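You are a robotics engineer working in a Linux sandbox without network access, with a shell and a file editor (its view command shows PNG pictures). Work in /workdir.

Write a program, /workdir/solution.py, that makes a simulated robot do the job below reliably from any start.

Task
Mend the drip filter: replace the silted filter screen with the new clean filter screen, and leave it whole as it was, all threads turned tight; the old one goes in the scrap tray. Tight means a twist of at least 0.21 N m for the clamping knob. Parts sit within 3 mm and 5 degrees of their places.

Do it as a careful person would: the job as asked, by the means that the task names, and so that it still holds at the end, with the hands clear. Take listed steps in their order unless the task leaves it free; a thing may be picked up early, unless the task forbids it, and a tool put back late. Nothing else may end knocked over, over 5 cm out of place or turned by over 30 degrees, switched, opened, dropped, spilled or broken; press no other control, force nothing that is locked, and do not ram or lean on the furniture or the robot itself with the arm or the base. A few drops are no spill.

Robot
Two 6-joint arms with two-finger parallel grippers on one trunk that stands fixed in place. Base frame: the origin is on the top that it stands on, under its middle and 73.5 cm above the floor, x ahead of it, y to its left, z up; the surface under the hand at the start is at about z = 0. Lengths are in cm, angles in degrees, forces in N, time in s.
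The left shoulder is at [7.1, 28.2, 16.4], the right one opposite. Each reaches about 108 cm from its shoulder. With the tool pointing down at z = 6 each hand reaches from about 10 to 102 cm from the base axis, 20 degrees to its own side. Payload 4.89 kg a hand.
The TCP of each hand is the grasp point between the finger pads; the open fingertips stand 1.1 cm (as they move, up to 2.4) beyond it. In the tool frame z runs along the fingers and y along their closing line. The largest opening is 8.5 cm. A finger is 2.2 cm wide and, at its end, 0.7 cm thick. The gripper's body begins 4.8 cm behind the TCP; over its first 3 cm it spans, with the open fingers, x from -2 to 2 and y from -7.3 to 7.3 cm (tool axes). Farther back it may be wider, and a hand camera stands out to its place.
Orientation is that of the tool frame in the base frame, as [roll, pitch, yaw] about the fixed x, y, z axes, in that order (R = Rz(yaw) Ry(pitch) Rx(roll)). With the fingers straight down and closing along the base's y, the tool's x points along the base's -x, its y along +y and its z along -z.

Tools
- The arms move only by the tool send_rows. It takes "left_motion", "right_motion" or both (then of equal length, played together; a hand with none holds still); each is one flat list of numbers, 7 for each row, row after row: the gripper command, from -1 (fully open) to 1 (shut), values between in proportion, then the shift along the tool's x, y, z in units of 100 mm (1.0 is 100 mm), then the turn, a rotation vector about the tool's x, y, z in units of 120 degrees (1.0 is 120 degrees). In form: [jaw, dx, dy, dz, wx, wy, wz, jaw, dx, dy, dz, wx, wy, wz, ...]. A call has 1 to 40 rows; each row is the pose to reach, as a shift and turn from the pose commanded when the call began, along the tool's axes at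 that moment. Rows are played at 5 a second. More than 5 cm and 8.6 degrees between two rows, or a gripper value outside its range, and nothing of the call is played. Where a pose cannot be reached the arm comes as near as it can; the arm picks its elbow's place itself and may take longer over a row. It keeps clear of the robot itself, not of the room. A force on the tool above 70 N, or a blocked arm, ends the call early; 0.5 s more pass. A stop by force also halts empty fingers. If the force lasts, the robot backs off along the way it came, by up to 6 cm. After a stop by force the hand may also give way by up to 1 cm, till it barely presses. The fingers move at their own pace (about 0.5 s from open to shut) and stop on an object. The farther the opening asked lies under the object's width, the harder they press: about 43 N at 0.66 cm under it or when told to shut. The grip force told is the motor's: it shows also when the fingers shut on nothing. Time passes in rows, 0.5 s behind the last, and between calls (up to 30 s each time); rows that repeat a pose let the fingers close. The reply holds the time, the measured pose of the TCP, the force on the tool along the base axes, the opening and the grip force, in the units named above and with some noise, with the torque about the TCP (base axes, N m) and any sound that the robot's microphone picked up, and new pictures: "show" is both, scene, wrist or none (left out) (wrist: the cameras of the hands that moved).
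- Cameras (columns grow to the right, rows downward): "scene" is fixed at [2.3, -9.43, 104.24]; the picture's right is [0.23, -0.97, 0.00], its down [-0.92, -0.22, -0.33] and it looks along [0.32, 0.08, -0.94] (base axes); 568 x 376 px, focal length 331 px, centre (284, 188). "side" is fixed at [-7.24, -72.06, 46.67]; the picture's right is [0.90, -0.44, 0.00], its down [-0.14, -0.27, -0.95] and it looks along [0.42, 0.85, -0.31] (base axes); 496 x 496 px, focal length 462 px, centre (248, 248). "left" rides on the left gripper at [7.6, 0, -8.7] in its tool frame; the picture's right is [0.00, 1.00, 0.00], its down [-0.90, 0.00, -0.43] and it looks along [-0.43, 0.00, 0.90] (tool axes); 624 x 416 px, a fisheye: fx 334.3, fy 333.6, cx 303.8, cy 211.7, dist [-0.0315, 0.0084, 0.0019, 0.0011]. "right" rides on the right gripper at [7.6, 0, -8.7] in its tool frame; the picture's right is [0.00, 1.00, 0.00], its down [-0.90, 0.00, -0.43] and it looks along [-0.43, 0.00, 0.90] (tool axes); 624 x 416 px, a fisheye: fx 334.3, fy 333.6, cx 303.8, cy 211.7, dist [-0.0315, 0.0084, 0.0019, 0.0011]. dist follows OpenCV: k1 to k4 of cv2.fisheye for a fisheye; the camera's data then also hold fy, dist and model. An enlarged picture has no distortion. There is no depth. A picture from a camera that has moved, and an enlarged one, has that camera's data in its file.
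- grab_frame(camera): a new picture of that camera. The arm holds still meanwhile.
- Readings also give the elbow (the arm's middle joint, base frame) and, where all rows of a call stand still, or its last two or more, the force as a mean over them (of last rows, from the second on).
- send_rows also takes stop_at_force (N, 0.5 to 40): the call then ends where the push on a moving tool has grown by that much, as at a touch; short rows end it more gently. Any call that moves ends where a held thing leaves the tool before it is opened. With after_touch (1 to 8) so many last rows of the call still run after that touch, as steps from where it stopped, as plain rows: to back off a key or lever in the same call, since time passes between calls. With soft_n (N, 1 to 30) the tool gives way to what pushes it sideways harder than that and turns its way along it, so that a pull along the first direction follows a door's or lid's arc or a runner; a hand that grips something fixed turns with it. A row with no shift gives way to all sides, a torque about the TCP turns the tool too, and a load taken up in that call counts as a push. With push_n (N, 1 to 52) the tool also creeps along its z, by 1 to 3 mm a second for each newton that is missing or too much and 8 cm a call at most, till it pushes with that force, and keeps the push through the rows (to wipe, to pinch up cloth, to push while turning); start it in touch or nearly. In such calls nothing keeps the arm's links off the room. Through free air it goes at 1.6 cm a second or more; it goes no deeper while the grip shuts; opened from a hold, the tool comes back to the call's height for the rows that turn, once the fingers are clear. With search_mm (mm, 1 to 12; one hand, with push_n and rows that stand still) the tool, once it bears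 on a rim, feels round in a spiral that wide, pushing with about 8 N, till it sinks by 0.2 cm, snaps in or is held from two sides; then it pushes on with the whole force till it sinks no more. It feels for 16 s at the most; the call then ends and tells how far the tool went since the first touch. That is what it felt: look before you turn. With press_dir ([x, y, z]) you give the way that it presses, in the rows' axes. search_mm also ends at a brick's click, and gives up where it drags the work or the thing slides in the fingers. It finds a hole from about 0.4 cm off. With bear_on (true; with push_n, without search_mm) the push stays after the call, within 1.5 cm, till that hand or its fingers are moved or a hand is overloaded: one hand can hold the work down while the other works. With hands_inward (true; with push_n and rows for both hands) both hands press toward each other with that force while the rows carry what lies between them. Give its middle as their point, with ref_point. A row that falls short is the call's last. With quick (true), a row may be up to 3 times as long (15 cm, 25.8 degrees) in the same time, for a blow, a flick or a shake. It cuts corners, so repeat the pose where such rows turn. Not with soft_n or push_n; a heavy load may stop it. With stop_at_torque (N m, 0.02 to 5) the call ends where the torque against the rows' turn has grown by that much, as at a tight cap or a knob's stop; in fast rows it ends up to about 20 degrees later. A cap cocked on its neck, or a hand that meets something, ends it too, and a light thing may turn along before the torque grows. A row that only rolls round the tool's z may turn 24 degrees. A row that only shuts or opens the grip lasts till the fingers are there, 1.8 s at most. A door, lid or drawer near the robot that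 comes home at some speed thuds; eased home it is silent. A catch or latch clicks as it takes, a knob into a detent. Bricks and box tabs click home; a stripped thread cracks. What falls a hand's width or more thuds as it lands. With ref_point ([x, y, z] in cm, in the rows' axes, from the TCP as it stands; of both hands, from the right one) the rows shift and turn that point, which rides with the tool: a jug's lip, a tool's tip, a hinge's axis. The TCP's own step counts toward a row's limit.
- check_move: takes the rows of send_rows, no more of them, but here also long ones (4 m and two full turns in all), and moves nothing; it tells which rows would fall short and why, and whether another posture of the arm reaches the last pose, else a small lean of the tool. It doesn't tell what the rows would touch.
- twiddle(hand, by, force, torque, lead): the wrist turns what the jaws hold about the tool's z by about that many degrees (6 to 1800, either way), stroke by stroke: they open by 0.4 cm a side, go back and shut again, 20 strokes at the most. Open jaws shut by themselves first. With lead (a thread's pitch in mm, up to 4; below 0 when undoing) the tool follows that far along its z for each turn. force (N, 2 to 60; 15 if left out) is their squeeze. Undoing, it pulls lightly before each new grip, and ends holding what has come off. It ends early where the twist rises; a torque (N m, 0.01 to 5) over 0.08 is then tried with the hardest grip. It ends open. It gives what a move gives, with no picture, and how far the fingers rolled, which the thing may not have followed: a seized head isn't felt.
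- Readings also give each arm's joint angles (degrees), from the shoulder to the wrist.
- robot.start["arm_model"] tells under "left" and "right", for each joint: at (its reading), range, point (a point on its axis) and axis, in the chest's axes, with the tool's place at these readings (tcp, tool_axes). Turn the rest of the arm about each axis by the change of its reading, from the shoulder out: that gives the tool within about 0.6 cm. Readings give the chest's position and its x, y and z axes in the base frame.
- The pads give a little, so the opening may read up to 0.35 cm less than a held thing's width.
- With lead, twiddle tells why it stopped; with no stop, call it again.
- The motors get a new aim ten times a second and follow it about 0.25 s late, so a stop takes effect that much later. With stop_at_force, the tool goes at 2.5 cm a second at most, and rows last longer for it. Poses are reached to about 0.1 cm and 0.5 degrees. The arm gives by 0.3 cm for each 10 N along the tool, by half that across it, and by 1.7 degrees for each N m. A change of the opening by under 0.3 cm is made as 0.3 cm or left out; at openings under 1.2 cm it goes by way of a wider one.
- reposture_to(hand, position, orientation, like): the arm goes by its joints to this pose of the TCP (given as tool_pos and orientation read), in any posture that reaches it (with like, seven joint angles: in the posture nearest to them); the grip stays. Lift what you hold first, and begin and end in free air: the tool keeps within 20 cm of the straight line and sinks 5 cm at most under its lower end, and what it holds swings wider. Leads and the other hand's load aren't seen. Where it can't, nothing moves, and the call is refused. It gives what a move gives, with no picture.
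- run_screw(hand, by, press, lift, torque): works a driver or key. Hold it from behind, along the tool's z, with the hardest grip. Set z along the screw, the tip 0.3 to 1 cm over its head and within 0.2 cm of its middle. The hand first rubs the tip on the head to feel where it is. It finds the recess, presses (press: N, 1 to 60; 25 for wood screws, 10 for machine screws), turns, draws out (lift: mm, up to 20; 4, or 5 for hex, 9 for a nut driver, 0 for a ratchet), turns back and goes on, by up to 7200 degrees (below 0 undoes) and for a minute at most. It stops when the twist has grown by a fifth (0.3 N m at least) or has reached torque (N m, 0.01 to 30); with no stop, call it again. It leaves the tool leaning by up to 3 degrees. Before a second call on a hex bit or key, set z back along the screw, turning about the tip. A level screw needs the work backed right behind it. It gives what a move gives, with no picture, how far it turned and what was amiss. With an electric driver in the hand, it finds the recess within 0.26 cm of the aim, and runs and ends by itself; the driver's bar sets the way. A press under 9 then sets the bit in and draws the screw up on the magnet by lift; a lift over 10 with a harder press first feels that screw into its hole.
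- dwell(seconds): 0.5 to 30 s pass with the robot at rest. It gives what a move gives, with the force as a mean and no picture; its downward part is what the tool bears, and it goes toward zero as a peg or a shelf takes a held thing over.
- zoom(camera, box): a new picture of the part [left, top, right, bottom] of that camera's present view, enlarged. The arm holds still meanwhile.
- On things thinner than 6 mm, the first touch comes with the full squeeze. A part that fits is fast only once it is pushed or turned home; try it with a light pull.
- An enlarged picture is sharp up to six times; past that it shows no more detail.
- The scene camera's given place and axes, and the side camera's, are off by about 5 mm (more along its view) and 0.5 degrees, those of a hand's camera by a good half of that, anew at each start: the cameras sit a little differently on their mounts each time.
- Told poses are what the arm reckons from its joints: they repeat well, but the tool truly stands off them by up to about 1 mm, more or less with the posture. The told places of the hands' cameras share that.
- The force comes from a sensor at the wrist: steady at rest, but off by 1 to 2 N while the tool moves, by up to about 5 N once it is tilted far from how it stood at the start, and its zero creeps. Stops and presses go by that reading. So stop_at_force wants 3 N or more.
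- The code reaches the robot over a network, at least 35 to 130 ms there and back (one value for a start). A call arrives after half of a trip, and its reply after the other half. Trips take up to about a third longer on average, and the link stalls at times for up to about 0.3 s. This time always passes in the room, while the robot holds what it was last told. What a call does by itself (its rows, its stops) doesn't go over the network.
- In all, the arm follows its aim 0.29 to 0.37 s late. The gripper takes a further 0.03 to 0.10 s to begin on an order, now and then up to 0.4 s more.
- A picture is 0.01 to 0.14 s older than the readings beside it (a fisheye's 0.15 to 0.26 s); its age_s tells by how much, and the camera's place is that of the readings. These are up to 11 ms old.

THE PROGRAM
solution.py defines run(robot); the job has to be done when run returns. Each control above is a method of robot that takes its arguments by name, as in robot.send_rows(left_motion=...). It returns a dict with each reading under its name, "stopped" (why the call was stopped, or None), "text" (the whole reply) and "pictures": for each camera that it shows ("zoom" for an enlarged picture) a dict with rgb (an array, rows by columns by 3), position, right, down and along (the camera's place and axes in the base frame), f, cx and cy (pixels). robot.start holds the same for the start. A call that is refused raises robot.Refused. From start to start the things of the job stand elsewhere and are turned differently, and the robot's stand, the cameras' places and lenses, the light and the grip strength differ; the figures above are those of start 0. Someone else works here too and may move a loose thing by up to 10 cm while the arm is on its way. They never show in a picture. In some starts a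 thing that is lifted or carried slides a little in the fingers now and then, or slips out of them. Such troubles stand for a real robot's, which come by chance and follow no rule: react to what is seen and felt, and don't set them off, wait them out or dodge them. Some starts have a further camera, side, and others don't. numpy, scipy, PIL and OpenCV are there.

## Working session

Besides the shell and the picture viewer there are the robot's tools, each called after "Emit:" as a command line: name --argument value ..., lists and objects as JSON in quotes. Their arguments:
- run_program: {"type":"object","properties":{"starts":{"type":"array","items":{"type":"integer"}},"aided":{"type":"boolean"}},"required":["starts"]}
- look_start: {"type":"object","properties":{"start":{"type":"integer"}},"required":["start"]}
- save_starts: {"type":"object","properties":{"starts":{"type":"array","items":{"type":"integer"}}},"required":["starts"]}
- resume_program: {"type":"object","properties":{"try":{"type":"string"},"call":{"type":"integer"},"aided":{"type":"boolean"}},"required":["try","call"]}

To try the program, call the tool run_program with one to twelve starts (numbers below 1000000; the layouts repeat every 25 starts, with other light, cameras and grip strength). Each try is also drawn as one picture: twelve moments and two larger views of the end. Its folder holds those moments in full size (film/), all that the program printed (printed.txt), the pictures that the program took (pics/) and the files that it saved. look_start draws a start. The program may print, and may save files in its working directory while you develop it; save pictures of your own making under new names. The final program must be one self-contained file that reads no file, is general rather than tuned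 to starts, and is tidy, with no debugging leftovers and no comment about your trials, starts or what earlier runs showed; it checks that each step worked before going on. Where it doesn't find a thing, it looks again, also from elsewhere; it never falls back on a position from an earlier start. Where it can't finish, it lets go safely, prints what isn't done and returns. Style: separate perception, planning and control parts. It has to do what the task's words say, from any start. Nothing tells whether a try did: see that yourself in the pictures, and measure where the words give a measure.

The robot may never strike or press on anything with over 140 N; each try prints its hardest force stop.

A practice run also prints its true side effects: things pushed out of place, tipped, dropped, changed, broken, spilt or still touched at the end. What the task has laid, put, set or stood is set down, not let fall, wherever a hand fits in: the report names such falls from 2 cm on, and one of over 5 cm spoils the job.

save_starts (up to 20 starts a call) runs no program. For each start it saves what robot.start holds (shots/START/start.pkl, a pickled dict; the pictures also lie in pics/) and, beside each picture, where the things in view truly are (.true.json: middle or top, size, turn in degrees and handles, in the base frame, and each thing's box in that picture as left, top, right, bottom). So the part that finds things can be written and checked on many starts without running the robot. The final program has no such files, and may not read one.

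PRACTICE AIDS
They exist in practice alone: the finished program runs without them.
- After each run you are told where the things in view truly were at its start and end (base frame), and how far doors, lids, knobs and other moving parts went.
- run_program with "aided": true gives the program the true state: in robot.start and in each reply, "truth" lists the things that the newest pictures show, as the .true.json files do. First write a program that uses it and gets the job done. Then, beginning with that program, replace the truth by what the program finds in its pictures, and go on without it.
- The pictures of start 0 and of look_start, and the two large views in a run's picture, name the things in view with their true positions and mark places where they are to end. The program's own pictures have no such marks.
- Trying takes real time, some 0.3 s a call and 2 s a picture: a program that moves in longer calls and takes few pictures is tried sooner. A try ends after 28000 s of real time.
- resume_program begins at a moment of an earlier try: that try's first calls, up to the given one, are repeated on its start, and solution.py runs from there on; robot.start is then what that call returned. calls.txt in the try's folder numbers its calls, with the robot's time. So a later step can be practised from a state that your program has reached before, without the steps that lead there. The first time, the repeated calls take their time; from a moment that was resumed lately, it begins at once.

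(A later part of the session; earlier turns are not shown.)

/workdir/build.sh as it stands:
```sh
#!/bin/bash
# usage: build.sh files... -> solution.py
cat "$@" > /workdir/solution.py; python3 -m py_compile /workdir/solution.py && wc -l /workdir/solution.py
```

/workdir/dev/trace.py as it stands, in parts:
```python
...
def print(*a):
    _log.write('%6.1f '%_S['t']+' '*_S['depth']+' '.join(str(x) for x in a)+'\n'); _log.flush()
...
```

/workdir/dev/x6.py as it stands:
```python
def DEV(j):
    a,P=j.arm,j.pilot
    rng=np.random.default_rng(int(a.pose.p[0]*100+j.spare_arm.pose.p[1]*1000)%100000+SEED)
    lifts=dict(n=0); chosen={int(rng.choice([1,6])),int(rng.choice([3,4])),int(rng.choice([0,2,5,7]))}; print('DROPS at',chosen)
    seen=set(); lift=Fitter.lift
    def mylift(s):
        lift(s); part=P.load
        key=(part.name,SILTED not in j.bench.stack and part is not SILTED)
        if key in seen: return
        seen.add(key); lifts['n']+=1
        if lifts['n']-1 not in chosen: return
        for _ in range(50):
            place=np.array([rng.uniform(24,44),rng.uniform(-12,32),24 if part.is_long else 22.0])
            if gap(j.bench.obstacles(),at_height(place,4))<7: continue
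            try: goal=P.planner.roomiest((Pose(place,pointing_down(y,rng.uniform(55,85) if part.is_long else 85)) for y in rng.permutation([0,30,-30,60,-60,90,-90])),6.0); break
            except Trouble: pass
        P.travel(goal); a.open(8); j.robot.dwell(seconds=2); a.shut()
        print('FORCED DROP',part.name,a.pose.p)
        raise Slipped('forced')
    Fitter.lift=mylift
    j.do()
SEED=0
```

Emit:
run_program --starts '[25,26,27,28,29,30,31,32,33,34,35,36]' --aided false

```text
start 25: the program ran to its end; ended at 638 s after 389 calls; force stops 0; side effects: none; picture: runs/019_start25/film.png
truly, at the start (base frame, cm): filter head middle [39.1, 14.5, 9.4], turned -86.0 degrees; clean filter screen middle [19.8, -7.5, 4.9], turned 162.0 degrees; filter housing middle [39.1, 14.5, 11.6], turned -86.0 degrees; clamping knob middle [39.1, 14.5, 17.5], turned -86.0 degrees; filter scrap top [33.1, -8.4, 1.3], turned 10.0 degrees; drip filter leaflet middle [64.4, -6.6, 13.3], turned -90.0 degrees; basil seed tin lid middle [66.0, 59.2, 1.8], turned 96.0 degrees; scrap tray middle [33.1, -8.4, 2.2], turned 10.0 degrees; basil seed tin middle [66.0, 59.2, 1.0], turned 96.0 degrees
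truly, at the end (base frame, cm): filter head middle [39.0, 14.5, 9.4], turned -86.0 degrees; clean filter screen middle [39.1, 14.5, 10.4], turned 162.0 degrees; filter housing middle [39.0, 14.5, 11.5], turned -86.0 degrees; clamping knob middle [39.0, 14.5, 17.5], turned -111.0 degrees; silted filter screen middle [33.1, -8.5, 5.3], turned -87.0 degrees; filter scrap top [33.1, -8.4, 1.3], turned 10.0 degrees; filter parts board middle [35.1, 11.7, 0.5], turned -88.0 degrees
Done: clear the other arm away.
Done: find the things.
Done: calibrate the camera.
Done: take off the clamping knob.
Done: take off the housing.
Done: take off the pressure cone.
Done: put the silted screen in the scrap tray.
Done: fit the clean screen.
While trying to fit the pressure cone: the pressure cone is no longer where it was.
Done: fit the pressure cone.
Done: fit the housing.
Done: screw the clamping knob tight.
Done: see that the silted screen is still in the tray.
The filter is mended.

start 26: the program ran to its end; ended at 565 s after 358 calls; force stops 0; side effects: none; picture: runs/019_start26/film.png
truly, at the start (base frame, cm): filter head middle [36.9, 17.5, 9.4], turned -116.0 degrees; clean filter screen middle [22.7, -3.9, 4.9], turned -148.0 degrees; filter housing middle [36.9, 17.5, 11.6], turned -116.0 degrees; clamping knob middle [36.9, 17.5, 17.5], turned -116.0 degrees; filter scrap top [43.0, -19.9, 1.3], turned -86.0 degrees; drip filter leaflet middle [64.3, -6.8, 13.3], turned -90.0 degrees; basil seed tin lid middle [66.0, 59.2, 1.8], turned 95.0 degrees; basil seed tin middle [66.0, 59.2, 1.0], turned 95.0 degrees; scrap tray middle [43.0, -19.9, 2.2], turned -86.0 degrees
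truly, at the end (base frame, cm): filter head middle [36.9, 17.5, 9.4], turned -116.0 degrees; clean filter screen middle [37.0, 17.5, 10.4], turned -147.0 degrees; filter housing middle [36.9, 17.5, 11.5], turned -116.0 degrees; clamping knob middle [36.9, 17.5, 17.5], turned -75.0 degrees; silted filter screen middle [42.9, -19.9, 5.3], turned -117.0 degrees; filter scrap top [43.0, -19.9, 1.3], turned -86.0 degrees; filter parts board middle [33.9, 10.6, 0.5], turned -86.0 degrees
Done: clear the other arm away.
Done: find the things.
Done: calibrate the camera.
Done: take off the clamping knob.
Done: take off the housing.
Done: take off the pressure cone.
Done: put the silted screen in the scrap tray.
Done: fit the clean screen.
Done: fit the pressure cone.
Done: fit the housing.
Done: screw the clamping knob tight.
Done: see that the silted screen is still in the tray.
The filter is mended.

start 27: the program ran to its end; ended at 612 s after 355 calls; force stops 0; side effects: none; picture: runs/019_start27/film.png
truly, at the start (base frame, cm): filter head middle [28.3, 11.9, 9.4], turned -57.0 degrees; clean filter screen middle [28.7, -15.2, 4.9], turned -167.0 degrees; filter housing middle [28.3, 11.9, 11.6], turned -57.0 degrees; clamping knob middle [28.3, 11.9, 17.5], turned -57.0 degrees; filter scrap top [40.1, -21.2, 1.3], turned -90.0 degrees; drip filter leaflet middle [63.0, -1.9, 13.3], turned -92.0 degrees; scrap tray middle [40.1, -21.2, 2.2], turned -90.0 degrees; basil seed tin lid middle [66.0, 59.2, 1.8], turned 95.0 degrees; basil seed tin middle [66.0, 59.2, 1.0], turned 95.0 degrees
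truly, at the end (base frame, cm): filter head middle [28.3, 11.9, 9.4], turned -57.0 degrees; clean filter screen middle [28.3, 11.9, 10.4], turned -170.0 degrees; filter housing middle [28.3, 12.0, 11.5], turned -60.0 degrees; clamping knob middle [28.3, 11.9, 17.5], turned -83.0 degrees; silted filter screen middle [40.0, -21.4, 5.3], turned -53.0 degrees; filter scrap top [40.1, -21.2, 1.3], turned -90.0 degrees; filter parts board middle [32.8, 9.7, 0.5], turned -90.0 degrees
Done: clear the other arm away.
Done: find the things.
Done: calibrate the camera.
Done: take off the clamping knob.
Done: take off the housing.
Done: take off the pressure cone.
Done: put the silted screen in the scrap tray.
Done: fit the clean screen.
Done: fit the pressure cone.
Done: fit the housing.
Done: screw the clamping knob tight.
Done: see that the silted screen is still in the tray.
The filter is mended.

start 28: the program ran to its end; ended at 575 s after 365 calls; force stops 0; side effects: none; picture: runs/019_start28/film.png
truly, at the start (base frame, cm): filter head middle [26.5, 12.3, 9.4], turned -94.0 degrees; clean filter screen middle [20.8, -11.0, 4.9], turned -18.0 degrees; filter housing middle [26.5, 12.3, 11.6], turned -94.0 degrees; clamping knob middle [26.5, 12.3, 17.5], turned -94.0 degrees; filter scrap top [39.6, -21.2, 1.3], turned -91.0 degrees; drip filter leaflet middle [64.5, -9.1, 13.3], turned -89.0 degrees; scrap tray middle [39.6, -21.2, 2.2], turned -91.0 degrees; basil seed tin lid middle [66.0, 59.2, 1.8], turned 95.0 degrees; basil seed tin middle [66.0, 59.2, 1.0], turned 95.0 degrees
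truly, at the end (base frame, cm): filter head middle [26.5, 12.3, 9.4], turned -94.0 degrees; clean filter screen middle [26.5, 12.3, 10.4], turned -18.0 degrees; filter housing middle [26.5, 12.3, 11.5], turned -93.0 degrees; clamping knob middle [26.5, 12.3, 17.5], turned -86.0 degrees; silted filter screen middle [39.5, -21.4, 5.3], turned -90.0 degrees; filter scrap top [39.6, -21.2, 1.3], turned -91.0 degrees; filter parts board middle [33.3, 9.9, 0.5], turned -91.0 degrees
Done: clear the other arm away.
Done: find the things.
Done: calibrate the camera.
Done: take off the clamping knob.
Done: take off the housing.
Done: take off the pressure cone.
Done: put the silted screen in the scrap tray.
Done: fit the clean screen.
Done: fit the pressure cone.
Done: fit the housing.
Done: screw the clamping knob tight.
Done: see that the silted screen is still in the tray.
The filter is mended.

start 29: the program ran to its end; ended at 611 s after 395 calls; force stops 0; side effects: none; picture: runs/019_start29/film.png
truly, at the start (base frame, cm): filter head middle [36.3, 17.2, 9.4], turned -104.0 degrees; clean filter screen middle [30.0, -2.9, 4.9], turned 134.0 degrees; filter housing middle [36.3, 17.2, 11.6], turned -104.0 degrees; clamping knob middle [36.3, 17.2, 17.5], turned -104.0 degrees; filter scrap top [18.9, -3.0, 1.3], turned 2.0 degrees; drip filter leaflet middle [63.1, -7.3, 13.3], turned -90.0 degrees
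truly, at the end (base frame, cm): filter head middle [36.3, 17.2, 9.4], turned -104.0 degrees; clean filter screen middle [36.3, 17.2, 10.4], turned 134.0 degrees; filter housing middle [36.3, 17.3, 11.5], turned -104.0 degrees; clamping knob middle [36.3, 17.2, 17.5], turned -111.0 degrees; silted filter screen middle [18.7, -3.1, 5.3], turned -104.0 degrees; filter scrap top [18.9, -3.0, 1.3], turned 2.0 degrees; filter parts board middle [32.7, 13.8, 0.5], turned -89.0 degrees
Done: clear the other arm away.
Done: find the things.
Done: calibrate the camera.
Done: take off the clamping knob.
Done: take off the housing.
Done: take off the pressure cone.
Done: put the silted screen in the scrap tray.
Done: fit the clean screen.
Done: fit the pressure cone.
While trying to fit the housing: the housing is no longer where it was.
Done: fit the housing.
Done: screw the clamping knob tight.
Done: see that the silted screen is still in the tray.
The filter is mended.

start 30: the program ran to its end; ended at 639 s after 386 calls; force stops 0; side effects: none; picture: runs/019_start30/film.png
truly, at the start (base frame, cm): filter head middle [34.2, 12.0, 9.4], turned -64.0 degrees; clean filter screen middle [18.9, -15.8, 4.9], turned -33.0 degrees; filter housing middle [34.2, 12.0, 11.6], turned -64.0 degrees; clamping knob middle [34.2, 12.0, 17.5], turned -64.0 degrees; filter scrap top [42.2, -22.3, 1.3], turned -89.0 degrees; drip filter leaflet middle [64.9, -7.7, 13.3], turned -90.0 degrees; scrap tray middle [42.2, -22.3, 2.2], turned -89.0 degrees; filter parts board middle [34.6, 8.5, 0.5], turned -89.0 degrees
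truly, at the end (base frame, cm): filter head middle [34.1, 12.0, 9.4], turned -65.0 degrees; clean filter screen middle [34.1, 12.0, 10.4], turned -33.0 degrees; filter housing middle [34.1, 12.0, 11.5], turned -65.0 degrees; clamping knob middle [34.1, 12.0, 17.5], turned -82.0 degrees; silted filter screen middle [42.1, -22.3, 5.3], turned -64.0 degrees; filter scrap top [42.2, -22.3, 1.3], turned -89.0 degrees; filter parts board middle [34.6, 8.5, 0.5], turned -89.0 degrees
Done: clear the other arm away.
Done: find the things.
Done: calibrate the camera.
Done: take off the clamping knob.
Done: take off the housing.
Done: take off the pressure cone.
Done: put the silted screen in the scrap tray.
Done: fit the clean screen.
Done: fit the pressure cone.
While trying to fit the housing: the housing is no longer where it was.
Done: fit the housing.
Done: screw the clamping knob tight.
Done: see that the silted screen is still in the tray.
The filter is mended.

start 31: the program ran to its end; ended at 604 s after 372 calls; force stops 0; side effects: none; picture: runs/019_start31/film.png
truly, at the start (base frame, cm): filter head middle [25.3, 19.3, 9.4], turned -96.0 degrees; clean filter screen middle [20.2, -9.0, 4.9], turned -140.0 degrees; filter housing middle [25.3, 19.3, 11.6], turned -96.0 degrees; clamping knob middle [25.3, 19.3, 17.5], turned -96.0 degrees; filter scrap top [32.3, -5.1, 1.3], turned 74.0 degrees; scrap tray middle [32.3, -5.1, 2.2], turned 74.0 degrees; drip filter leaflet middle [63.7, -10.0, 13.3], turned -91.0 degrees; filter parts board middle [32.6, 17.9, 0.5], turned -91.0 degrees
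truly, at the end (base frame, cm): filter head middle [25.2, 19.3, 9.4], turned -96.0 degrees; clean filter screen middle [25.3, 19.3, 10.4], turned -137.0 degrees; filter housing middle [25.3, 19.3, 11.5], turned -96.0 degrees; clamping knob middle [25.2, 19.3, 17.5], turned -165.0 degrees; silted filter screen middle [32.3, -5.2, 5.3], turned -96.0 degrees; filter scrap top [32.3, -5.0, 1.3], turned 74.0 degrees; filter parts board middle [32.6, 18.0, 0.5], turned -91.0 degrees
Done: clear the other arm away.
Done: find the things.
Done: calibrate the camera.
Done: take off the clamping knob.
Done: take off the housing.
Done: take off the pressure cone.
Done: put the silted screen in the scrap tray.
Done: fit the clean screen.
Done: fit the pressure cone.
Done: fit the housing.
Done: screw the clamping knob tight.
Done: see that the silted screen is still in the tray.
The filter is mended.

start 32: the program ran to its end; ended at 593 s after 358 calls; force stops 0; side effects: none; picture: runs/019_start32/film.png
truly, at the start (base frame, cm): filter head middle [31.8, 8.4, 9.4], turned -124.0 degrees; clean filter screen middle [18.9, -13.4, 4.9], turned -45.0 degrees; filter housing middle [31.8, 8.4, 11.6], turned -124.0 degrees; clamping knob middle [31.8, 8.4, 17.5], turned -124.0 degrees; filter scrap top [35.2, -15.1, 1.3], turned -99.0 degrees; drip filter leaflet middle [62.8, -6.5, 13.3], turned -90.0 degrees; scrap tray middle [35.2, -15.1, 2.2], turned -99.0 degrees; filter parts board middle [33.2, 4.7, 0.5], turned -89.0 degrees
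truly, at the end (base frame, cm): filter head middle [31.8, 8.4, 9.4], turned -124.0 degrees; clean filter screen middle [31.9, 8.4, 10.4], turned -45.0 degrees; filter housing middle [31.9, 8.4, 11.5], turned -124.0 degrees; clamping knob middle [31.8, 8.4, 17.5], turned -131.0 degrees; silted filter screen middle [35.1, -15.2, 5.3], turned -124.0 degrees; filter scrap top [35.2, -15.1, 1.3], turned -99.0 degrees
Done: clear the other arm away.
Done: find the things.
Done: calibrate the camera.
Done: take off the clamping knob.
Done: take off the housing.
Done: take off the pressure cone.
Done: put the silted screen in the scrap tray.
Done: fit the clean screen.
Done: fit the pressure cone.
Done: fit the housing.
Done: screw the clamping knob tight.
Done: see that the silted screen is still in the tray.
The filter is mended.

start 33: the program ran to its end; ended at 599 s after 360 calls; force stops 0; side effects: none; picture: runs/019_start33/film.png
truly, at the start (base frame, cm): filter head middle [33.7, 13.0, 9.4], turned -106.0 degrees; clean filter screen middle [19.7, -8.0, 4.9], turned 177.0 degrees; filter housing middle [33.7, 13.0, 11.6], turned -106.0 degrees; clamping knob middle [33.7, 13.0, 17.5], turned -106.0 degrees; filter scrap top [39.4, -22.8, 1.3], turned -91.0 degrees; drip filter leaflet middle [64.1, -6.5, 13.3], turned -92.0 degrees; scrap tray middle [39.4, -22.8, 2.2], turned -91.0 degrees
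truly, at the end (base frame, cm): filter head middle [33.6, 13.0, 9.4], turned -106.0 degrees; clean filter screen middle [33.7, 13.0, 10.4], turned 180.0 degrees; filter housing middle [33.7, 13.0, 11.5], turned -107.0 degrees; clamping knob middle [33.6, 13.0, 17.5], turned -123.0 degrees; silted filter screen middle [39.3, -22.9, 5.3], turned -106.0 degrees; filter scrap top [39.4, -22.8, 1.3], turned -91.0 degrees; filter parts board middle [33.0, 8.4, 0.5], turned -91.0 degrees
Done: clear the other arm away.
Done: find the things.
Done: calibrate the camera.
Done: take off the clamping knob.
Done: take off the housing.
Done: take off the pressure cone.
Done: put the silted screen in the scrap tray.
Done: fit the clean screen.
Done: fit the pressure cone.
Done: fit the housing.
Done: screw the clamping knob tight.
Done: see that the silted screen is still in the tray.
The filter is mended.

start 34: the program ran to its end; ended at 615 s after 371 calls; force stops 0; side effects: none; picture: runs/019_start34/film.png
truly, at the start (base frame, cm): filter head middle [35.6, 2.1, 9.4], turned -140.0 degrees; clean filter screen middle [21.1, -16.3, 4.9], turned 127.0 degrees; filter housing middle [35.6, 2.1, 11.6], turned -140.0 degrees; clamping knob middle [35.6, 2.1, 17.5], turned -140.0 degrees; filter scrap top [36.4, -18.1, 1.3], turned -159.0 degrees; drip filter leaflet middle [64.3, -11.8, 13.3], turned -90.0 degrees; filter parts board middle [34.4, 5.5, 0.5], turned -88.0 degrees
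truly, at the end (base frame, cm): filter head middle [35.6, 2.1, 9.4], turned -140.0 degrees; clean filter screen middle [35.7, 2.1, 10.4], turned 128.0 degrees; filter housing middle [35.7, 2.1, 11.5], turned -139.0 degrees; clamping knob middle [35.6, 2.1, 17.5], turned -157.0 degrees; silted filter screen middle [36.2, -18.1, 5.3], turned -139.0 degrees; filter scrap top [36.4, -18.1, 1.3], turned -159.0 degrees
Done: clear the other arm away.
Done: find the things.
Done: calibrate the camera.
Done: take off the clamping knob.
Done: take off the housing.
Done: take off the pressure cone.
Done: put the silted screen in the scrap tray.
Done: fit the clean screen.
Done: fit the pressure cone.
Done: fit the housing.
Done: screw the clamping knob tight.
Done: see that the silted screen is still in the tray.
The filter is mended.

start 35: the program ran to its end; ended at 588 s after 370 calls; force stops 0; side effects: none; picture: runs/019_start35/film.png
truly, at the start (base frame, cm): filter head middle [34.8, 6.7, 9.4], turned -63.0 degrees; clean filter screen middle [18.9, -9.1, 4.9], turned -1.0 degrees; filter housing middle [34.8, 6.7, 11.6], turned -63.0 degrees; clamping knob middle [34.8, 6.7, 17.5], turned -63.0 degrees; filter scrap top [36.8, -25.8, 1.3], turned -91.0 degrees; drip filter leaflet middle [60.0, -16.7, 13.3], turned -92.0 degrees; scrap tray middle [36.8, -25.8, 2.2], turned -91.0 degrees
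truly, at the end (base frame, cm): filter head middle [34.9, 6.8, 9.4], turned -62.0 degrees; clean filter screen middle [34.9, 6.7, 10.4], turned 0.0 degrees; filter housing middle [34.9, 6.7, 11.5], turned -63.0 degrees; clamping knob middle [34.9, 6.8, 17.5], turned -132.0 degrees; silted filter screen middle [36.7, -25.9, 5.3], turned -62.0 degrees; filter scrap top [36.8, -25.8, 1.3], turned -91.0 degrees
Done: clear the other arm away.
Done: find the things.
Done: calibrate the camera.
Done: take off the clamping knob.
Done: take off the housing.
Done: take off the pressure cone.
Done: put the silted screen in the scrap tray.
Done: fit the clean screen.
Done: fit the pressure cone.
Done: fit the housing.
Done: screw the clamping knob tight.
Done: see that the silted screen is still in the tray.
The filter is mended.

start 36: the program ran to its end; ended at 614 s after 367 calls; force stops 0; side effects: none; picture: runs/019_start36/film.png
truly, at the start (base frame, cm): filter head middle [32.8, 14.3, 9.4], turned -102.0 degrees; clean filter screen middle [24.4, -22.4, 4.9], turned -159.0 degrees; filter housing middle [32.8, 14.3, 11.6], turned -102.0 degrees; clamping knob middle [32.8, 14.3, 17.5], turned -102.0 degrees; filter scrap top [29.4, -7.5, 1.3], turned 180.0 degrees; drip filter leaflet middle [64.3, -6.8, 13.3], turned -90.0 degrees; scrap tray middle [29.4, -7.5, 2.2], turned 180.0 degrees; filter parts board middle [36.3, 5.8, 0.5], turned -90.0 degrees
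truly, at the end (base frame, cm): filter head middle [32.8, 14.3, 9.4], turned -102.0 degrees; clean filter screen middle [32.8, 14.3, 10.4], turned -159.0 degrees; filter housing middle [32.8, 14.3, 11.5], turned -102.0 degrees; clamping knob middle [32.8, 14.3, 17.5], turned -119.0 degrees; silted filter screen middle [29.4, -7.6, 5.3], turned -102.0 degrees; filter parts board middle [36.3, 5.8, 0.5], turned -90.0 degrees
Done: clear the other arm away.
Done: find the things.
Done: calibrate the camera.
Done: take off the clamping knob.
Done: take off the housing.
Done: take off the pressure cone.
Done: put the silted screen in the scrap tray.
Done: fit the clean screen.
Done: fit the pressure cone.
Done: fit the housing.
Done: screw the clamping knob tight.
Done: see that the silted screen is still in the tray.
The filter is mended.
```

View /workdir/runs/019_start25/film.png

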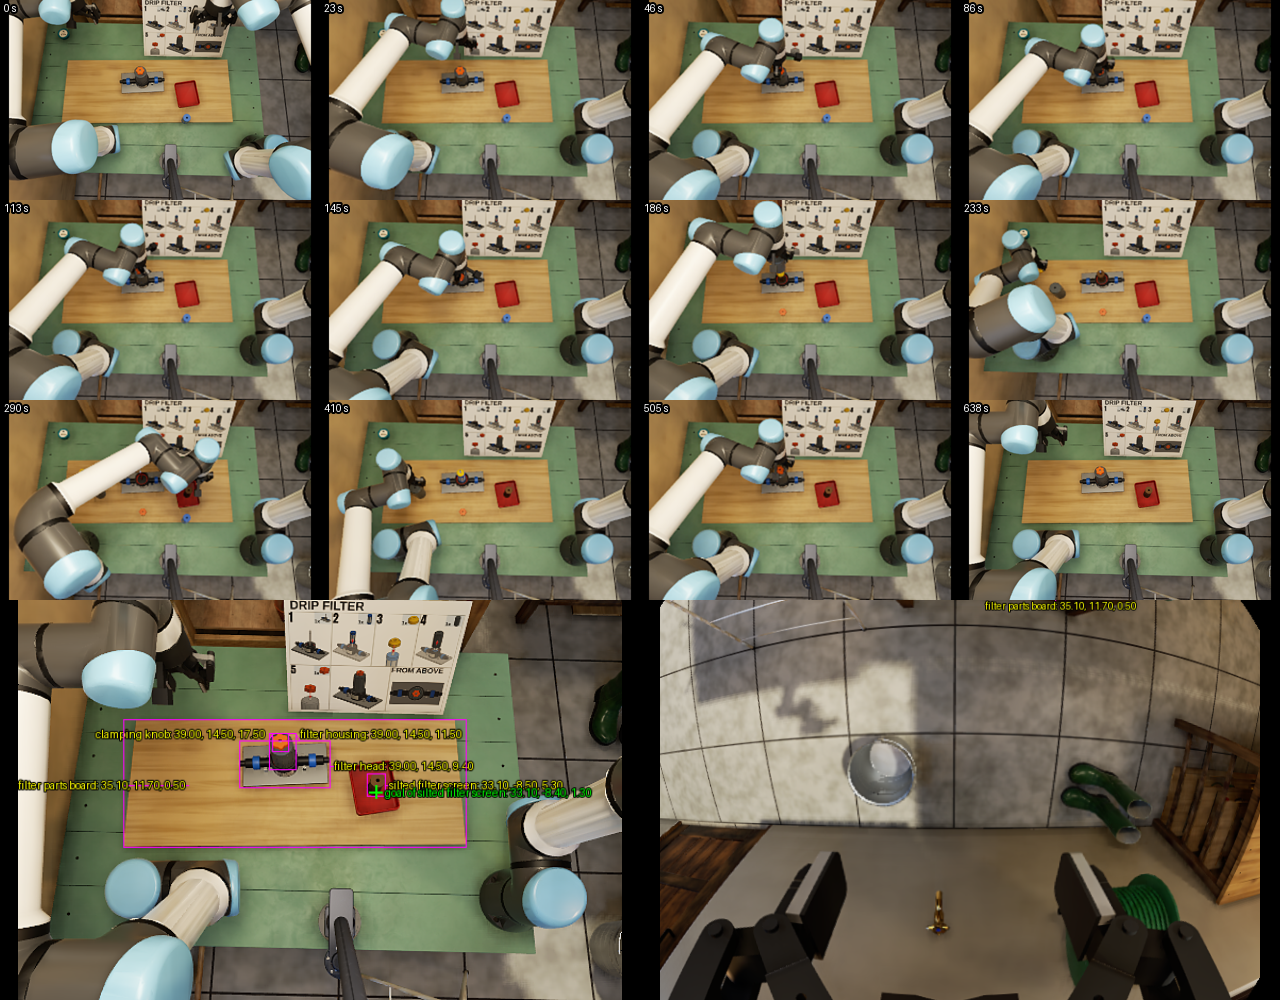

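```bash
cd /workdir; ls runs/019_start25 runs/019_start25/film; ls runs/019_start25/pics | wc -l; head -5 runs/019_start25/printed.txt; tail -12 runs/019_start25/calls.txt | cut -c1-260; cat mont.py
```

```text
runs/019_start25:
calls.txt
film
film.png
pics
printed.txt
solution.py

runs/019_start25/film:
00_0s.png
01_23s.png
02_46s.png
03_86s.png
04_113s.png
05_145s.png
06_186s.png
07_233s.png
08_290s.png
09_410s.png
10_505s.png
11_638s.png
174
Done: clear the other arm away.
Done: find the things.
Done: calibrate the camera.
Done: take off the clamping knob.
Done: take off the housing.
378 624.3 s send_rows
379 625.7 s send_rows
380 625.8 s zoom
381 627.9 s send_rows
382 629.3 s send_rows
383 629.4 s zoom
384 630.9 s send_rows
385 632.3 s send_rows
386 632.4 s grab_frame
387 635.4 s send_rows
388 636.8 s send_rows
389 638.2 s send_rows
import sys,cv2,numpy as np
def mont(files,out,cols=3,scale=1.0,labels=None):
    ims=[cv2.imread(f) if isinstance(f,str) else f for f in files]
    ims=[cv2.resize(i,None,fx=scale,fy=scale,interpolation=cv2.INTER_AREA if scale<1 else cv2.INTER_CUBIC) for i in ims]
    h=max(i.shape[0] for i in ims);w=max(i.shape[1] for i in ims)
    rows=(len(ims)+cols-1)//cols
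    M=np.zeros((rows*h,cols*w,3),np.uint8)
    for k,i in enumerate(ims):
        r,c=divmod(k,cols);M[r*h:r*h+i.shape[0],c*w:c*w+i.shape[1]]=i
        l=labels[k] if labels else (files[k][-28:] if isinstance(files[k],str) else str(k))
        cv2.putText(M,l,(c*w+3,r*h+14),0,0.45,(0,0,0),3);cv2.putText(M,l,(c*w+3,r*h+14),0,0.45,(0,255,255),1)
    cv2.imwrite(out,M)
if __name__=='__main__':
    mont(sys.argv[4:],sys.argv[1],int(sys.argv[2]),float(sys.argv[3]))
```

```bash
cd /workdir; ls runs/019_start25/pics | grep png | tr '\n' ' '; echo; grep -n "twiddle" runs/019_start25/calls.txt; python3 mont.py v/end019.png 4 0.6 runs/019_start*/film/11_*.png
```

```text
000_left.png 000_right.png 000_scene.png 000_side.png 011_left.png 015_zoom.png 018_zoom.png 022_zoom.png 028_zoom.png 031_zoom.png 036_zoom.png 043_zoom.png 048_zoom.png 050_zoom.png 053_zoom.png 057_zoom.png 103_zoom.png 108_left.png 109_zoom.png 114_zoom.png 122_zoom.png 126_zoom.png 130_zoom.png 135_zoom.png 138_left.png 139_zoom.png 143_zoom.png 153_zoom.png 156_zoom.png 161_zoom.png 166_zoom.png 169_left.png 170_zoom.png 175_zoom.png 183_zoom.png 188_zoom.png 191_zoom.png 196_zoom.png 199_left.png 200_zoom.png 207_zoom.png 216_zoom.png 219_left.png 222_zoom.png 227_zoom.png 231_zoom.png 234_zoom.png 237_zoom.png 238_zoom.png 241_zoom.png 248_zoom.png 253_zoom.png 257_zoom.png 261_zoom.png 265_left.png 269_zoom.png 272_zoom.png 277_zoom.png 285_zoom.png 289_zoom.png 292_zoom.png 296_zoom.png 297_zoom.png 300_zoom.png 306_zoom.png 310_zoom.png 317_zoom.png 320_zoom.png 323_zoom.png 326_zoom.png 327_zoom.png 332_zoom.png 340_zoom.png 343_zoom.png 345_zoom.png 350_zoom.png 355_zoom.png 358_zoom.png 361_zoom.png 362_zoom.png 367_zoom.png 378_zoom.png 382_zoom.png 385_zoom.png 427_zoom.png 430_zoom.png 433_left.png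 
374:374 607.3 s twiddle
375:375 619.8 s twiddle
```

View /workdir/v/end019.png

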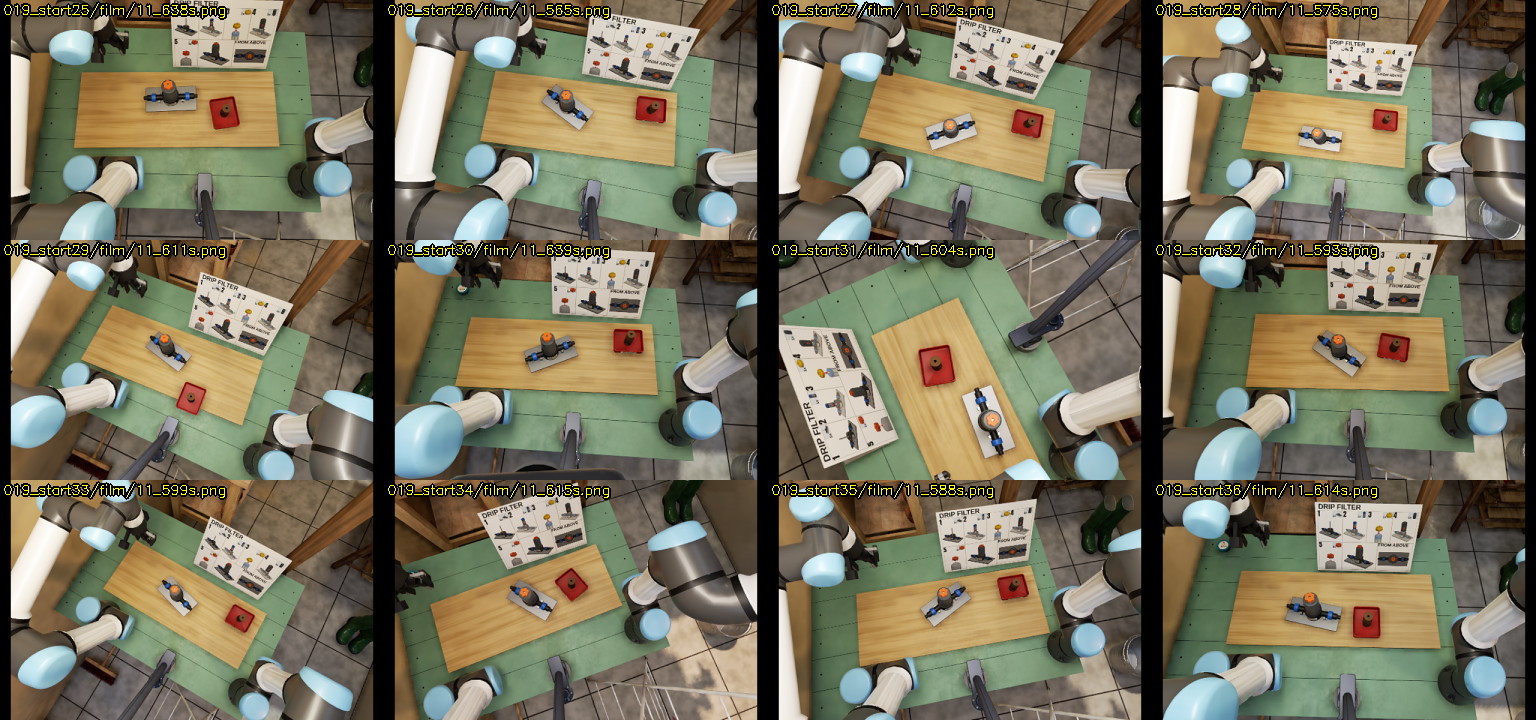

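```bash
cd /workdir; cp solution.py dev/solution_019.py; ls dev; grep -l "stop_at_torque\|moment" dev/x*.py; for s in 25 26 27 28 29 30 31 32 33 34 35 36; do echo $s $(grep twiddle runs/019_start$s/calls.txt | cut -d' ' -f1 | tr '\n' ' ') $(tail -1 runs/019_start$s/calls.txt); done; ls runs | tail -40 | tr '\n' ' '
```

```text
cal.pkl
col.py
devlog.py
dims.py
dims2.py
dims3.py
e1.py
e2.py
env.py
lib0.py
shapes0.py
show.py
solution_019.py
sub.py
t1.py
t10.py
t11.py
t12.py
t13.py
t14.py
t15.py
t16.py
t17.py
t18.py
t19.py
t2.py
t3.py
t4.py
t5.py
t6.py
t7.py
t8.py
t9.py
trace.py
x1.py
x2.py
x3.py
x5.py
x6.py
dev/x1.py
dev/x2.py
25 374 375 389 638.2 s send_rows
26 342 343 358 564.9 s send_rows
27 340 341 355 612.2 s send_rows
28 348 349 365 574.9 s send_rows
29 379 380 395 611.1 s send_rows
30 372 373 386 638.9 s send_rows
31 355 356 372 603.5 s send_rows
32 342 343 358 593.2 s send_rows
33 344 345 360 598.6 s send_rows
34 357 358 371 615.0 s send_rows
35 353 354 370 588.5 s send_rows
36 351 352 367 613.9 s send_rows
014_start3 014_start6 014_start8 015_start0 015_start11 015_start2 015_start22 015_start4 015_start5 015_start7 015_start9 016_start0 017_start1 017_start10 017_start12 017_start13 017_start22 017_start3 017_start6 017_start8 018_start14 018_start15 018_start16 018_start17 018_start18 018_start19 018_start20 018_start21 019_start25 019_start26 019_start27 019_start28 019_start29 019_start30 019_start31 019_start32 019_start33 019_start34 019_start35 019_start36 
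```

```bash
cd /workdir; cat runs/016_start0/printed.txt | head -40; diff <(cat src/*.py) runs/016_start0/solution.py | tail -40; tail -40 runs/016_start0/solution.py
```

```text
open [-0.05, -0.02, 0.01] 5.17
shut [-0.36, -0.06, -0.08] 3.17 [1.4, 0.0, 0.0]
-0.5 -163.0 M -0.33 [-74.0]
-1.0 -162.4 M -0.22 [-73.0]
-1.5 -162.1 M -0.35 [-73.0]
-2.0 -161.5 M -0.05 [-72.0]
-2.5 -160.9 M -0.24 [-72.0]
-3.0 -160.7 M -0.28 [-72.0]
-3.5 -160.0 M -0.17 [-71.0]
-4.0 -159.3 M -0.32 [-70.0]
-4.5 -159.1 M -0.34 [-70.0]
-5.0 -158.4 M -0.12 [-69.0]
-5.5 -158.1 M -0.34 [-69.0]
-6.0 -157.4 M -0.31 [-68.0]
-6.5 -156.9 M -0.13 [-68.0]
-7.0 -156.6 M -0.21 [-68.0]
-9.0 -154.6 M -0.16 [-66.0]
-11.0 -152.2 M -0.24 [-63.0]
-13.0 -150.2 M 0.00 [-61.0]
-15.0 -148.3 M -0.01 [-59.0]
-17.0 -146.4 M -0.06 [-57.0]
-19.0 -144.4 M -0.13 [-55.0]
-21.0 -142.4 M -0.07 [-53.0]
-23.0 -140.3 M -0.09 [-51.0]
-25.0 -138.3 M -0.06 [-49.0]
-27.0 -136.4 M -0.05 [-47.0]
-29.0 -134.4 M -0.05 [-45.0]
-31.0 -132.3 M -0.06 [-43.0]
-33.0 -130.3 M -0.02 [-41.0]
-35.0 -128.2 M -0.02 [-39.0]
<                 self.recover(trouble)
<         return False
< 
<     def recover(self, trouble):
<         if isinstance(trouble, OutOfReach):
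<             self.pilot.planner.refused.append(trouble.pose)
<         for _ in range(3):
<             try:
<                 return self.fitter.recover(isinstance(trouble, Slipped))
<             except Trouble as further_trouble:
<                 trouble = further_trouble
< 
<     def withdraw(self):
<         """Sets down what is still held, and takes the hand clear."""
<         if self.pilot.load:
<             self.fitter.park()
<         self.pilot.travel(REST_POSE)
< 
<     def do(self):
<         steps = self.steps()
<         while steps and self.attempt(*steps[0]):
<             print(f"Done: {steps.pop(0)[0]}.")
<         if not self.attempt("take the hand clear", self.withdraw):
<             steps.append(("take the hand clear", self.withdraw))
<         print("Not done: " + "; ".join(name for name, _ in steps) if steps else "The filter is mended.")
< 
< 
1792c3,12
<     Job(robot).do()
---
>     def rows(jaw,deg,n=4,**k):
>         return robot.send_rows(left_motion=[jaw,0,0,0,0,0,deg/120]*n,**k)
>     r=rows(-0.2,0); m0=r['left_moment'][2]; print('open',r['left_moment'],r['left_gripper_width'])
>     r=rows(1,0); print('shut',r['left_moment'],r['left_gripper_width'],r['left_contact_force'])
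>     def yaw(r): return [t['yaw'] for t in r.get('truth',[]) if t['name']=='clamping knob']
>     tot=0
>     for d in [-0.5]*14+[-2]*14:
>         r=rows(1,d,3,show='wrist'); tot+=d
>         print(tot,r['left_orientation'][2],'M %.2f'%(r['left_moment'][2]-m0),yaw(r))
>     rows(-0.2,0)
import numpy as np
def run(robot):
    def rows(jaw,deg,n=4,**k):
        return robot.send_rows(left_motion=[jaw,0,0,0,0,0,deg/120]*n,**k)
    r=rows(-0.2,0); m0=r['left_moment'][2]; print('open',r['left_moment'],r['left_gripper_width'])
    r=rows(1,0); print('shut',r['left_moment'],r['left_gripper_width'],r['left_contact_force'])
    def yaw(r): return [t['yaw'] for t in r.get('truth',[]) if t['name']=='clamping knob']
    tot=0
    for d in [-0.5]*14+[-2]*14:
        r=rows(1,d,3,show='wrist'); tot+=d
        print(tot,r['left_orientation'][2],'M %.2f'%(r['left_moment'][2]-m0),yaw(r))
    rows(-0.2,0)
```

```bash
cd /workdir; cat > dev/torque.py <<'E'
import numpy as np
def run(robot):
    def rows(jaw,deg,n=4,**k):
        return robot.send_rows(left_motion=[jaw,0,0,0,0,0,deg/120]*n,**k)
    r=rows(-0.2,0); m0=np.mean([rows(-0.2,0,8)['left_moment'][2] for _ in range(4)]); print('open',m0,r['left_gripper_width'])
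    r=rows(1,0); print('shut',r['left_moment'],r['left_gripper_width'],r['left_contact_force'])
    def yaw(r): return [t['yaw'] for t in r.get('truth',[]) if t['name']=='clamping knob']
    tot=0; out=[]
    for d in [-0.5]*12+[-2]*6:
        r=rows(1,d,3,show='wrist'); tot+=d
        out.append('%.1f: %.2f %s'%(tot,r['left_moment'][2]-m0,yaw(r)))
    print(' | '.join(out))
    rows(-0.2,0)
E
cp dev/torque.py solution.py
```

```text
(no output)
```

Emit:
resume_program --try "runs/019_start26" --call 343 --aided true

```text
start 26: the program ran to its end; ended at 582 s after 25 calls; force stops 0; side effects: none; picture: runs/020_start26/film.png
truly, at the start (base frame, cm): filter head middle [36.9, 17.5, 9.4], turned -116.0 degrees; clean filter screen middle [22.7, -3.9, 4.9], turned -148.0 degrees; filter housing middle [36.9, 17.5, 11.6], turned -116.0 degrees; clamping knob middle [36.9, 17.5, 17.5], turned -116.0 degrees; filter scrap top [43.0, -19.9, 1.3], turned -86.0 degrees; drip filter leaflet middle [64.3, -6.8, 13.3], turned -90.0 degrees; basil seed tin lid middle [66.0, 59.2, 1.8], turned 95.0 degrees; basil seed tin middle [66.0, 59.2, 1.0], turned 95.0 degrees; scrap tray middle [43.0, -19.9, 2.2], turned -86.0 degrees
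truly, at the end (base frame, cm): filter head middle [36.9, 17.5, 9.4], turned -116.0 degrees; clean filter screen middle [37.0, 17.5, 10.4], turned -147.0 degrees; filter housing middle [36.9, 17.5, 11.6], turned -116.0 degrees; clamping knob middle [36.9, 17.5, 17.5], turned -57.0 degrees; silted filter screen middle [42.9, -19.9, 5.3], turned -117.0 degrees; filter scrap top [43.0, -19.9, 1.3], turned -86.0 degrees; filter parts board middle [33.9, 10.6, 0.5], turned -86.0 degrees; drip filter leaflet middle [64.3, -6.8, 13.3], turned -90.0 degrees; scrap tray middle [43.0, -19.9, 2.2], turned -86.0 degrees
open -0.025 5.07
shut [0.2, -0.18, 0.0] 3.15 [-1.7, 0.6, 2.3]
-0.5: -0.38 [-75.0] | -1.0: -0.42 [-75.0] | -1.5: -0.18 [-74.0] | -2.0: -0.20 [-74.0] | -2.5: -0.08 [-73.0] | -3.0: -0.12 [-73.0] | -3.5: -0.08 [-72.0] | -4.0: -0.26 [-72.0] | -4.5: -0.21 [-71.0] | -5.0: -0.38 [-71.0] | -5.5: -0.06 [-70.0] | -6.0: -0.39 [-70.0] | -8.0: -0.36 [-68.0] | -10.0: -0.07 [-65.0] | -12.0: -0.03 [-64.0] | -14.0: -0.08 [-62.0] | -16.0: -0.17 [-60.0] | -18.0: -0.05 [-57.0]
```

```bash
cd /workdir; ./build.sh src/*.py dev/trace.py dev/x6.py
```

```text
1874 /workdir/solution.py
```

Emit:
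run_program --starts '[15,16,19,21,1,5,9,12]' --aided true

```text
start 15: the program ran to its end; ended at 559 s after 392 calls; force stops 0; side effects: none; picture: runs/021_start15/film.png
truly, at the start (base frame, cm): filter head middle [30.9, 22.2, 9.4], turned -97.0 degrees; clean filter screen middle [25.2, -8.7, 4.9], turned -47.0 degrees; filter housing middle [30.9, 22.2, 11.6], turned -97.0 degrees; clamping knob middle [30.9, 22.2, 17.5], turned -97.0 degrees; filter scrap top [37.5, -6.2, 1.3], turned 97.0 degrees; drip filter leaflet middle [63.7, -4.9, 13.3], turned -89.0 degrees; scrap tray middle [37.5, -6.2, 2.2], turned 97.0 degrees; basil seed tin lid middle [66.0, 59.2, 1.8], turned 95.0 degrees
truly, at the end (base frame, cm): filter head middle [30.9, 22.2, 9.4], turned -97.0 degrees; clean filter screen middle [31.0, 22.2, 10.4], turned 44.0 degrees; pressure cone middle [31.0, 22.2, 15.2], turned -95.0 degrees; filter housing middle [43.5, 27.1, 3.7], turned -1.0 degrees; clamping knob middle [40.9, 41.9, 1.7], turned 135.0 degrees; silted filter screen middle [37.3, -6.2, 5.3], turned -90.0 degrees; filter scrap top [37.5, -6.2, 1.3], turned 97.0 degrees; filter parts board middle [34.0, 14.1, 0.5], turned -89.0 degrees

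start 16: the program ran to its end; ended at 1017 s after 637 calls; force stops 0; side effects: none; picture: runs/021_start16/film.png
truly, at the start (base frame, cm): filter head middle [38.1, 7.8, 9.4], turned -103.0 degrees; clean filter screen middle [22.3, -0.9, 4.9], turned 12.0 degrees; filter housing middle [38.1, 7.8, 11.6], turned -103.0 degrees; clamping knob middle [38.1, 7.8, 17.5], turned -103.0 degrees; filter scrap top [33.1, -19.6, 1.3], turned 34.0 degrees; drip filter leaflet middle [64.3, -6.8, 13.3], turned -90.0 degrees; scrap tray middle [33.1, -19.6, 2.2], turned 34.0 degrees; basil seed tin lid middle [66.0, 59.2, 1.8], turned 95.0 degrees; basil seed tin middle [66.0, 59.2, 1.0], turned 95.0 degrees
truly, at the end (base frame, cm): filter head middle [38.1, 7.9, 9.4], turned -103.0 degrees; clean filter screen middle [38.1, 7.9, 10.4], turned 30.0 degrees; filter housing middle [38.1, 7.8, 11.5], turned -66.0 degrees; clamping knob middle [38.1, 7.9, 17.5], turned -172.0 degrees; silted filter screen middle [33.0, -19.6, 5.3], turned -102.0 degrees; filter scrap top [33.1, -19.6, 1.3], turned 34.0 degrees; filter parts board middle [36.2, 8.1, 0.5], turned -91.0 degrees

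start 19: the program ran to its end; ended at 1054 s after 672 calls; force stops 0; side effects: none; picture: runs/021_start19/film.png
truly, at the start (base frame, cm): filter head middle [35.5, 12.0, 9.4], turned -149.0 degrees; clean filter screen middle [19.0, -12.8, 4.9], turned 65.0 degrees; filter housing middle [35.5, 12.0, 11.6], turned -149.0 degrees; clamping knob middle [35.5, 12.0, 17.5], turned -149.0 degrees; filter scrap top [39.1, -18.2, 1.3], turned -91.0 degrees; drip filter leaflet middle [63.9, -7.2, 13.3], turned -89.0 degrees; scrap tray middle [39.1, -18.2, 2.2], turned -91.0 degrees
truly, at the end (base frame, cm): filter head middle [35.5, 12.1, 9.4], turned -148.0 degrees; clean filter screen middle [35.6, 12.0, 10.4], turned 45.0 degrees; filter housing middle [35.6, 12.1, 11.5], turned -175.0 degrees; clamping knob middle [35.5, 12.1, 17.5], turned -166.0 degrees; silted filter screen middle [39.2, -18.2, 5.3], turned -148.0 degrees; filter scrap top [39.2, -18.1, 1.3], turned -91.0 degrees; filter parts board middle [32.9, 13.0, 0.5], turned -91.0 degrees

start 21: the program ran to its end; ended at 786 s after 558 calls; force stops 0; side effects: filter cone is still touched; picture: runs/021_start21/film.png
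truly, at the start (base frame, cm): filter head middle [34.6, 20.0, 9.4], turned -53.0 degrees; clean filter screen middle [19.1, 3.5, 4.9], turned 115.0 degrees; filter housing middle [34.6, 20.0, 11.6], turned -53.0 degrees; clamping knob middle [34.6, 20.0, 17.5], turned -53.0 degrees; filter scrap top [40.1, -19.5, 1.3], turned -92.0 degrees; basil seed tin lid middle [66.0, 59.2, 1.8], turned 95.0 degrees; filter parts board middle [34.1, 11.7, 0.5], turned -92.0 degrees; drip filter leaflet middle [64.3, -6.8, 13.3], turned -90.0 degrees; basil seed tin middle [66.0, 59.2, 1.0], turned 95.0 degrees; scrap tray middle [40.1, -19.5, 2.2], turned -92.0 degrees
truly, at the end (base frame, cm): filter head middle [34.6, 20.0, 9.4], turned -53.0 degrees; clean filter screen middle [19.1, 3.5, 4.9], turned 115.0 degrees; pressure cone middle [35.8, 42.0, 21.6], turned 135.0 degrees; filter housing middle [34.0, -2.0, 6.1], turned -42.0 degrees; clamping knob middle [45.3, 31.5, 1.7], turned 178.0 degrees; silted filter screen middle [34.6, 20.0, 10.4], turned -53.0 degrees; filter scrap top [40.1, -19.6, 1.3], turned -92.0 degrees; filter parts board middle [34.1, 11.7, 0.5], turned -92.0 degrees; basil seed tin lid middle [66.0, 59.2, 1.8], turned 95.0 degrees; basil seed tin middle [66.0, 59.2, 1.0], turned 95.0 degrees

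start 1: the program ran to its end; ended at 988 s after 640 calls; force stops 0; side effects: filter screen is still touched; picture: runs/021_start1/film.png
truly, at the start (base frame, cm): filter head middle [36.9, 17.5, 9.4], turned -116.0 degrees; clean filter screen middle [22.7, -3.9, 4.9], turned -148.0 degrees; filter housing middle [36.9, 17.5, 11.6], turned -116.0 degrees; clamping knob middle [36.9, 17.5, 17.5], turned -116.0 degrees; filter scrap top [43.0, -19.8, 1.3], turned -86.0 degrees; drip filter leaflet middle [64.3, -6.8, 13.3], turned -90.0 degrees; basil seed tin lid middle [66.0, 59.2, 1.8], turned 96.0 degrees; basil seed tin middle [66.0, 59.2, 1.0], turned 96.0 degrees; scrap tray middle [43.0, -19.8, 2.2], turned -86.0 degrees; filter parts board middle [33.9, 10.6, 0.5], turned -86.0 degrees
truly, at the end (base frame, cm): filter head middle [36.9, 17.5, 9.4], turned -116.0 degrees; clean filter screen middle [32.2, -1.7, 44.2], turned 90.0 degrees; pressure cone middle [42.7, -2.6, 1.7], turned -116.0 degrees; filter housing middle [33.6, 38.9, 6.1], turned -116.0 degrees; clamping knob middle [21.0, 19.9, 1.7], turned -14.0 degrees; silted filter screen middle [42.9, -20.0, 5.3], turned -117.0 degrees; filter scrap top [43.0, -19.9, 1.3], turned -86.0 degrees

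start 5: the program ran to its end; ended at 951 s after 542 calls; force stops 0; side effects: filter silted is still touched; picture: runs/021_start5/film.png
truly, at the start (base frame, cm): filter head middle [34.2, 12.0, 9.4], turned -64.0 degrees; clean filter screen middle [18.9, -15.8, 4.9], turned -33.0 degrees; filter housing middle [34.2, 12.0, 11.6], turned -64.0 degrees; clamping knob middle [34.2, 12.0, 17.5], turned -64.0 degrees; filter scrap top [42.2, -22.3, 1.3], turned -89.0 degrees; drip filter leaflet middle [64.9, -7.7, 13.3], turned -90.0 degrees; scrap tray middle [42.2, -22.3, 2.2], turned -89.0 degrees
truly, at the end (base frame, cm): filter head middle [34.1, 12.0, 9.4], turned -64.0 degrees; clean filter screen middle [18.9, -15.8, 4.9], turned -33.0 degrees; pressure cone middle [37.9, 33.7, 1.7], turned -64.0 degrees; filter housing middle [24.7, -4.6, 6.1], turned -117.0 degrees; clamping knob middle [46.2, 23.9, 1.7], turned 178.0 degrees; silted filter screen middle [33.7, 45.6, 25.8], turned 150.0 degrees; filter scrap top [42.2, -22.3, 1.3], turned -89.0 degrees; basil seed tin lid middle [66.0, 59.2, 1.8], turned 95.0 degrees; basil seed tin middle [66.0, 59.2, 1.0], turned 95.0 degrees

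start 9: the program ran to its end; ended at 887 s after 557 calls; force stops 0; side effects: none; picture: runs/021_start9/film.png
truly, at the start (base frame, cm): filter head middle [35.6, 2.1, 9.4], turned -140.0 degrees; clean filter screen middle [21.1, -16.3, 4.9], turned 127.0 degrees; filter housing middle [35.6, 2.1, 11.6], turned -140.0 degrees; clamping knob middle [35.6, 2.1, 17.5], turned -140.0 degrees; filter scrap top [36.4, -18.1, 1.3], turned -159.0 degrees; drip filter leaflet middle [64.3, -11.8, 13.3], turned -90.0 degrees; scrap tray middle [36.4, -18.1, 2.2], turned -159.0 degrees; filter parts board middle [34.4, 5.5, 0.5], turned -88.0 degrees
truly, at the end (base frame, cm): filter head middle [35.6, 2.1, 9.4], turned -140.0 degrees; clean filter screen middle [35.7, 2.1, 10.4], turned 135.0 degrees; filter housing middle [35.6, 2.1, 11.5], turned -99.0 degrees; clamping knob middle [35.6, 2.1, 17.5], turned -139.0 degrees; silted filter screen middle [36.3, -18.1, 5.3], turned -75.0 degrees; filter scrap top [36.4, -18.1, 1.3], turned -159.0 degrees

start 12: the program ran to its end; ended at 900 s after 568 calls; force stops 0; side effects: filter silted is still touched; picture: runs/021_start12/film.png
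truly, at the start (base frame, cm): filter head middle [33.0, 11.6, 9.4], turned -76.0 degrees; clean filter screen middle [19.0, -7.0, 4.9], turned -29.0 degrees; filter housing middle [33.0, 11.6, 11.6], turned -76.0 degrees; clamping knob middle [33.0, 11.6, 17.5], turned -76.0 degrees; filter scrap top [37.4, -25.5, 1.3], turned -95.0 degrees; drip filter leaflet middle [64.3, -6.8, 13.3], turned -90.0 degrees; scrap tray middle [37.4, -25.5, 2.2], turned -95.0 degrees; basil seed tin lid middle [66.0, 59.2, 1.8], turned 95.0 degrees; basil seed tin middle [66.0, 59.2, 1.0], turned 95.0 degrees
truly, at the end (base frame, cm): filter head middle [33.0, 11.6, 9.4], turned -76.0 degrees; clean filter screen middle [19.0, -7.0, 4.9], turned -29.0 degrees; pressure cone middle [43.9, -8.0, 1.7], turned -91.0 degrees; filter housing middle [35.5, 34.9, 6.1], turned 22.0 degrees; clamping knob middle [46.8, 25.9, 1.7], turned 168.0 degrees; silted filter screen middle [45.0, 15.9, 28.9], turned 101.0 degrees; filter scrap top [37.4, -25.5, 1.3], turned -95.0 degrees; filter parts board middle [33.1, 6.0, 0.5], turned -95.0 degrees; drip filter leaflet middle [64.3, -6.8, 13.3], turned -90.0 degrees
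```

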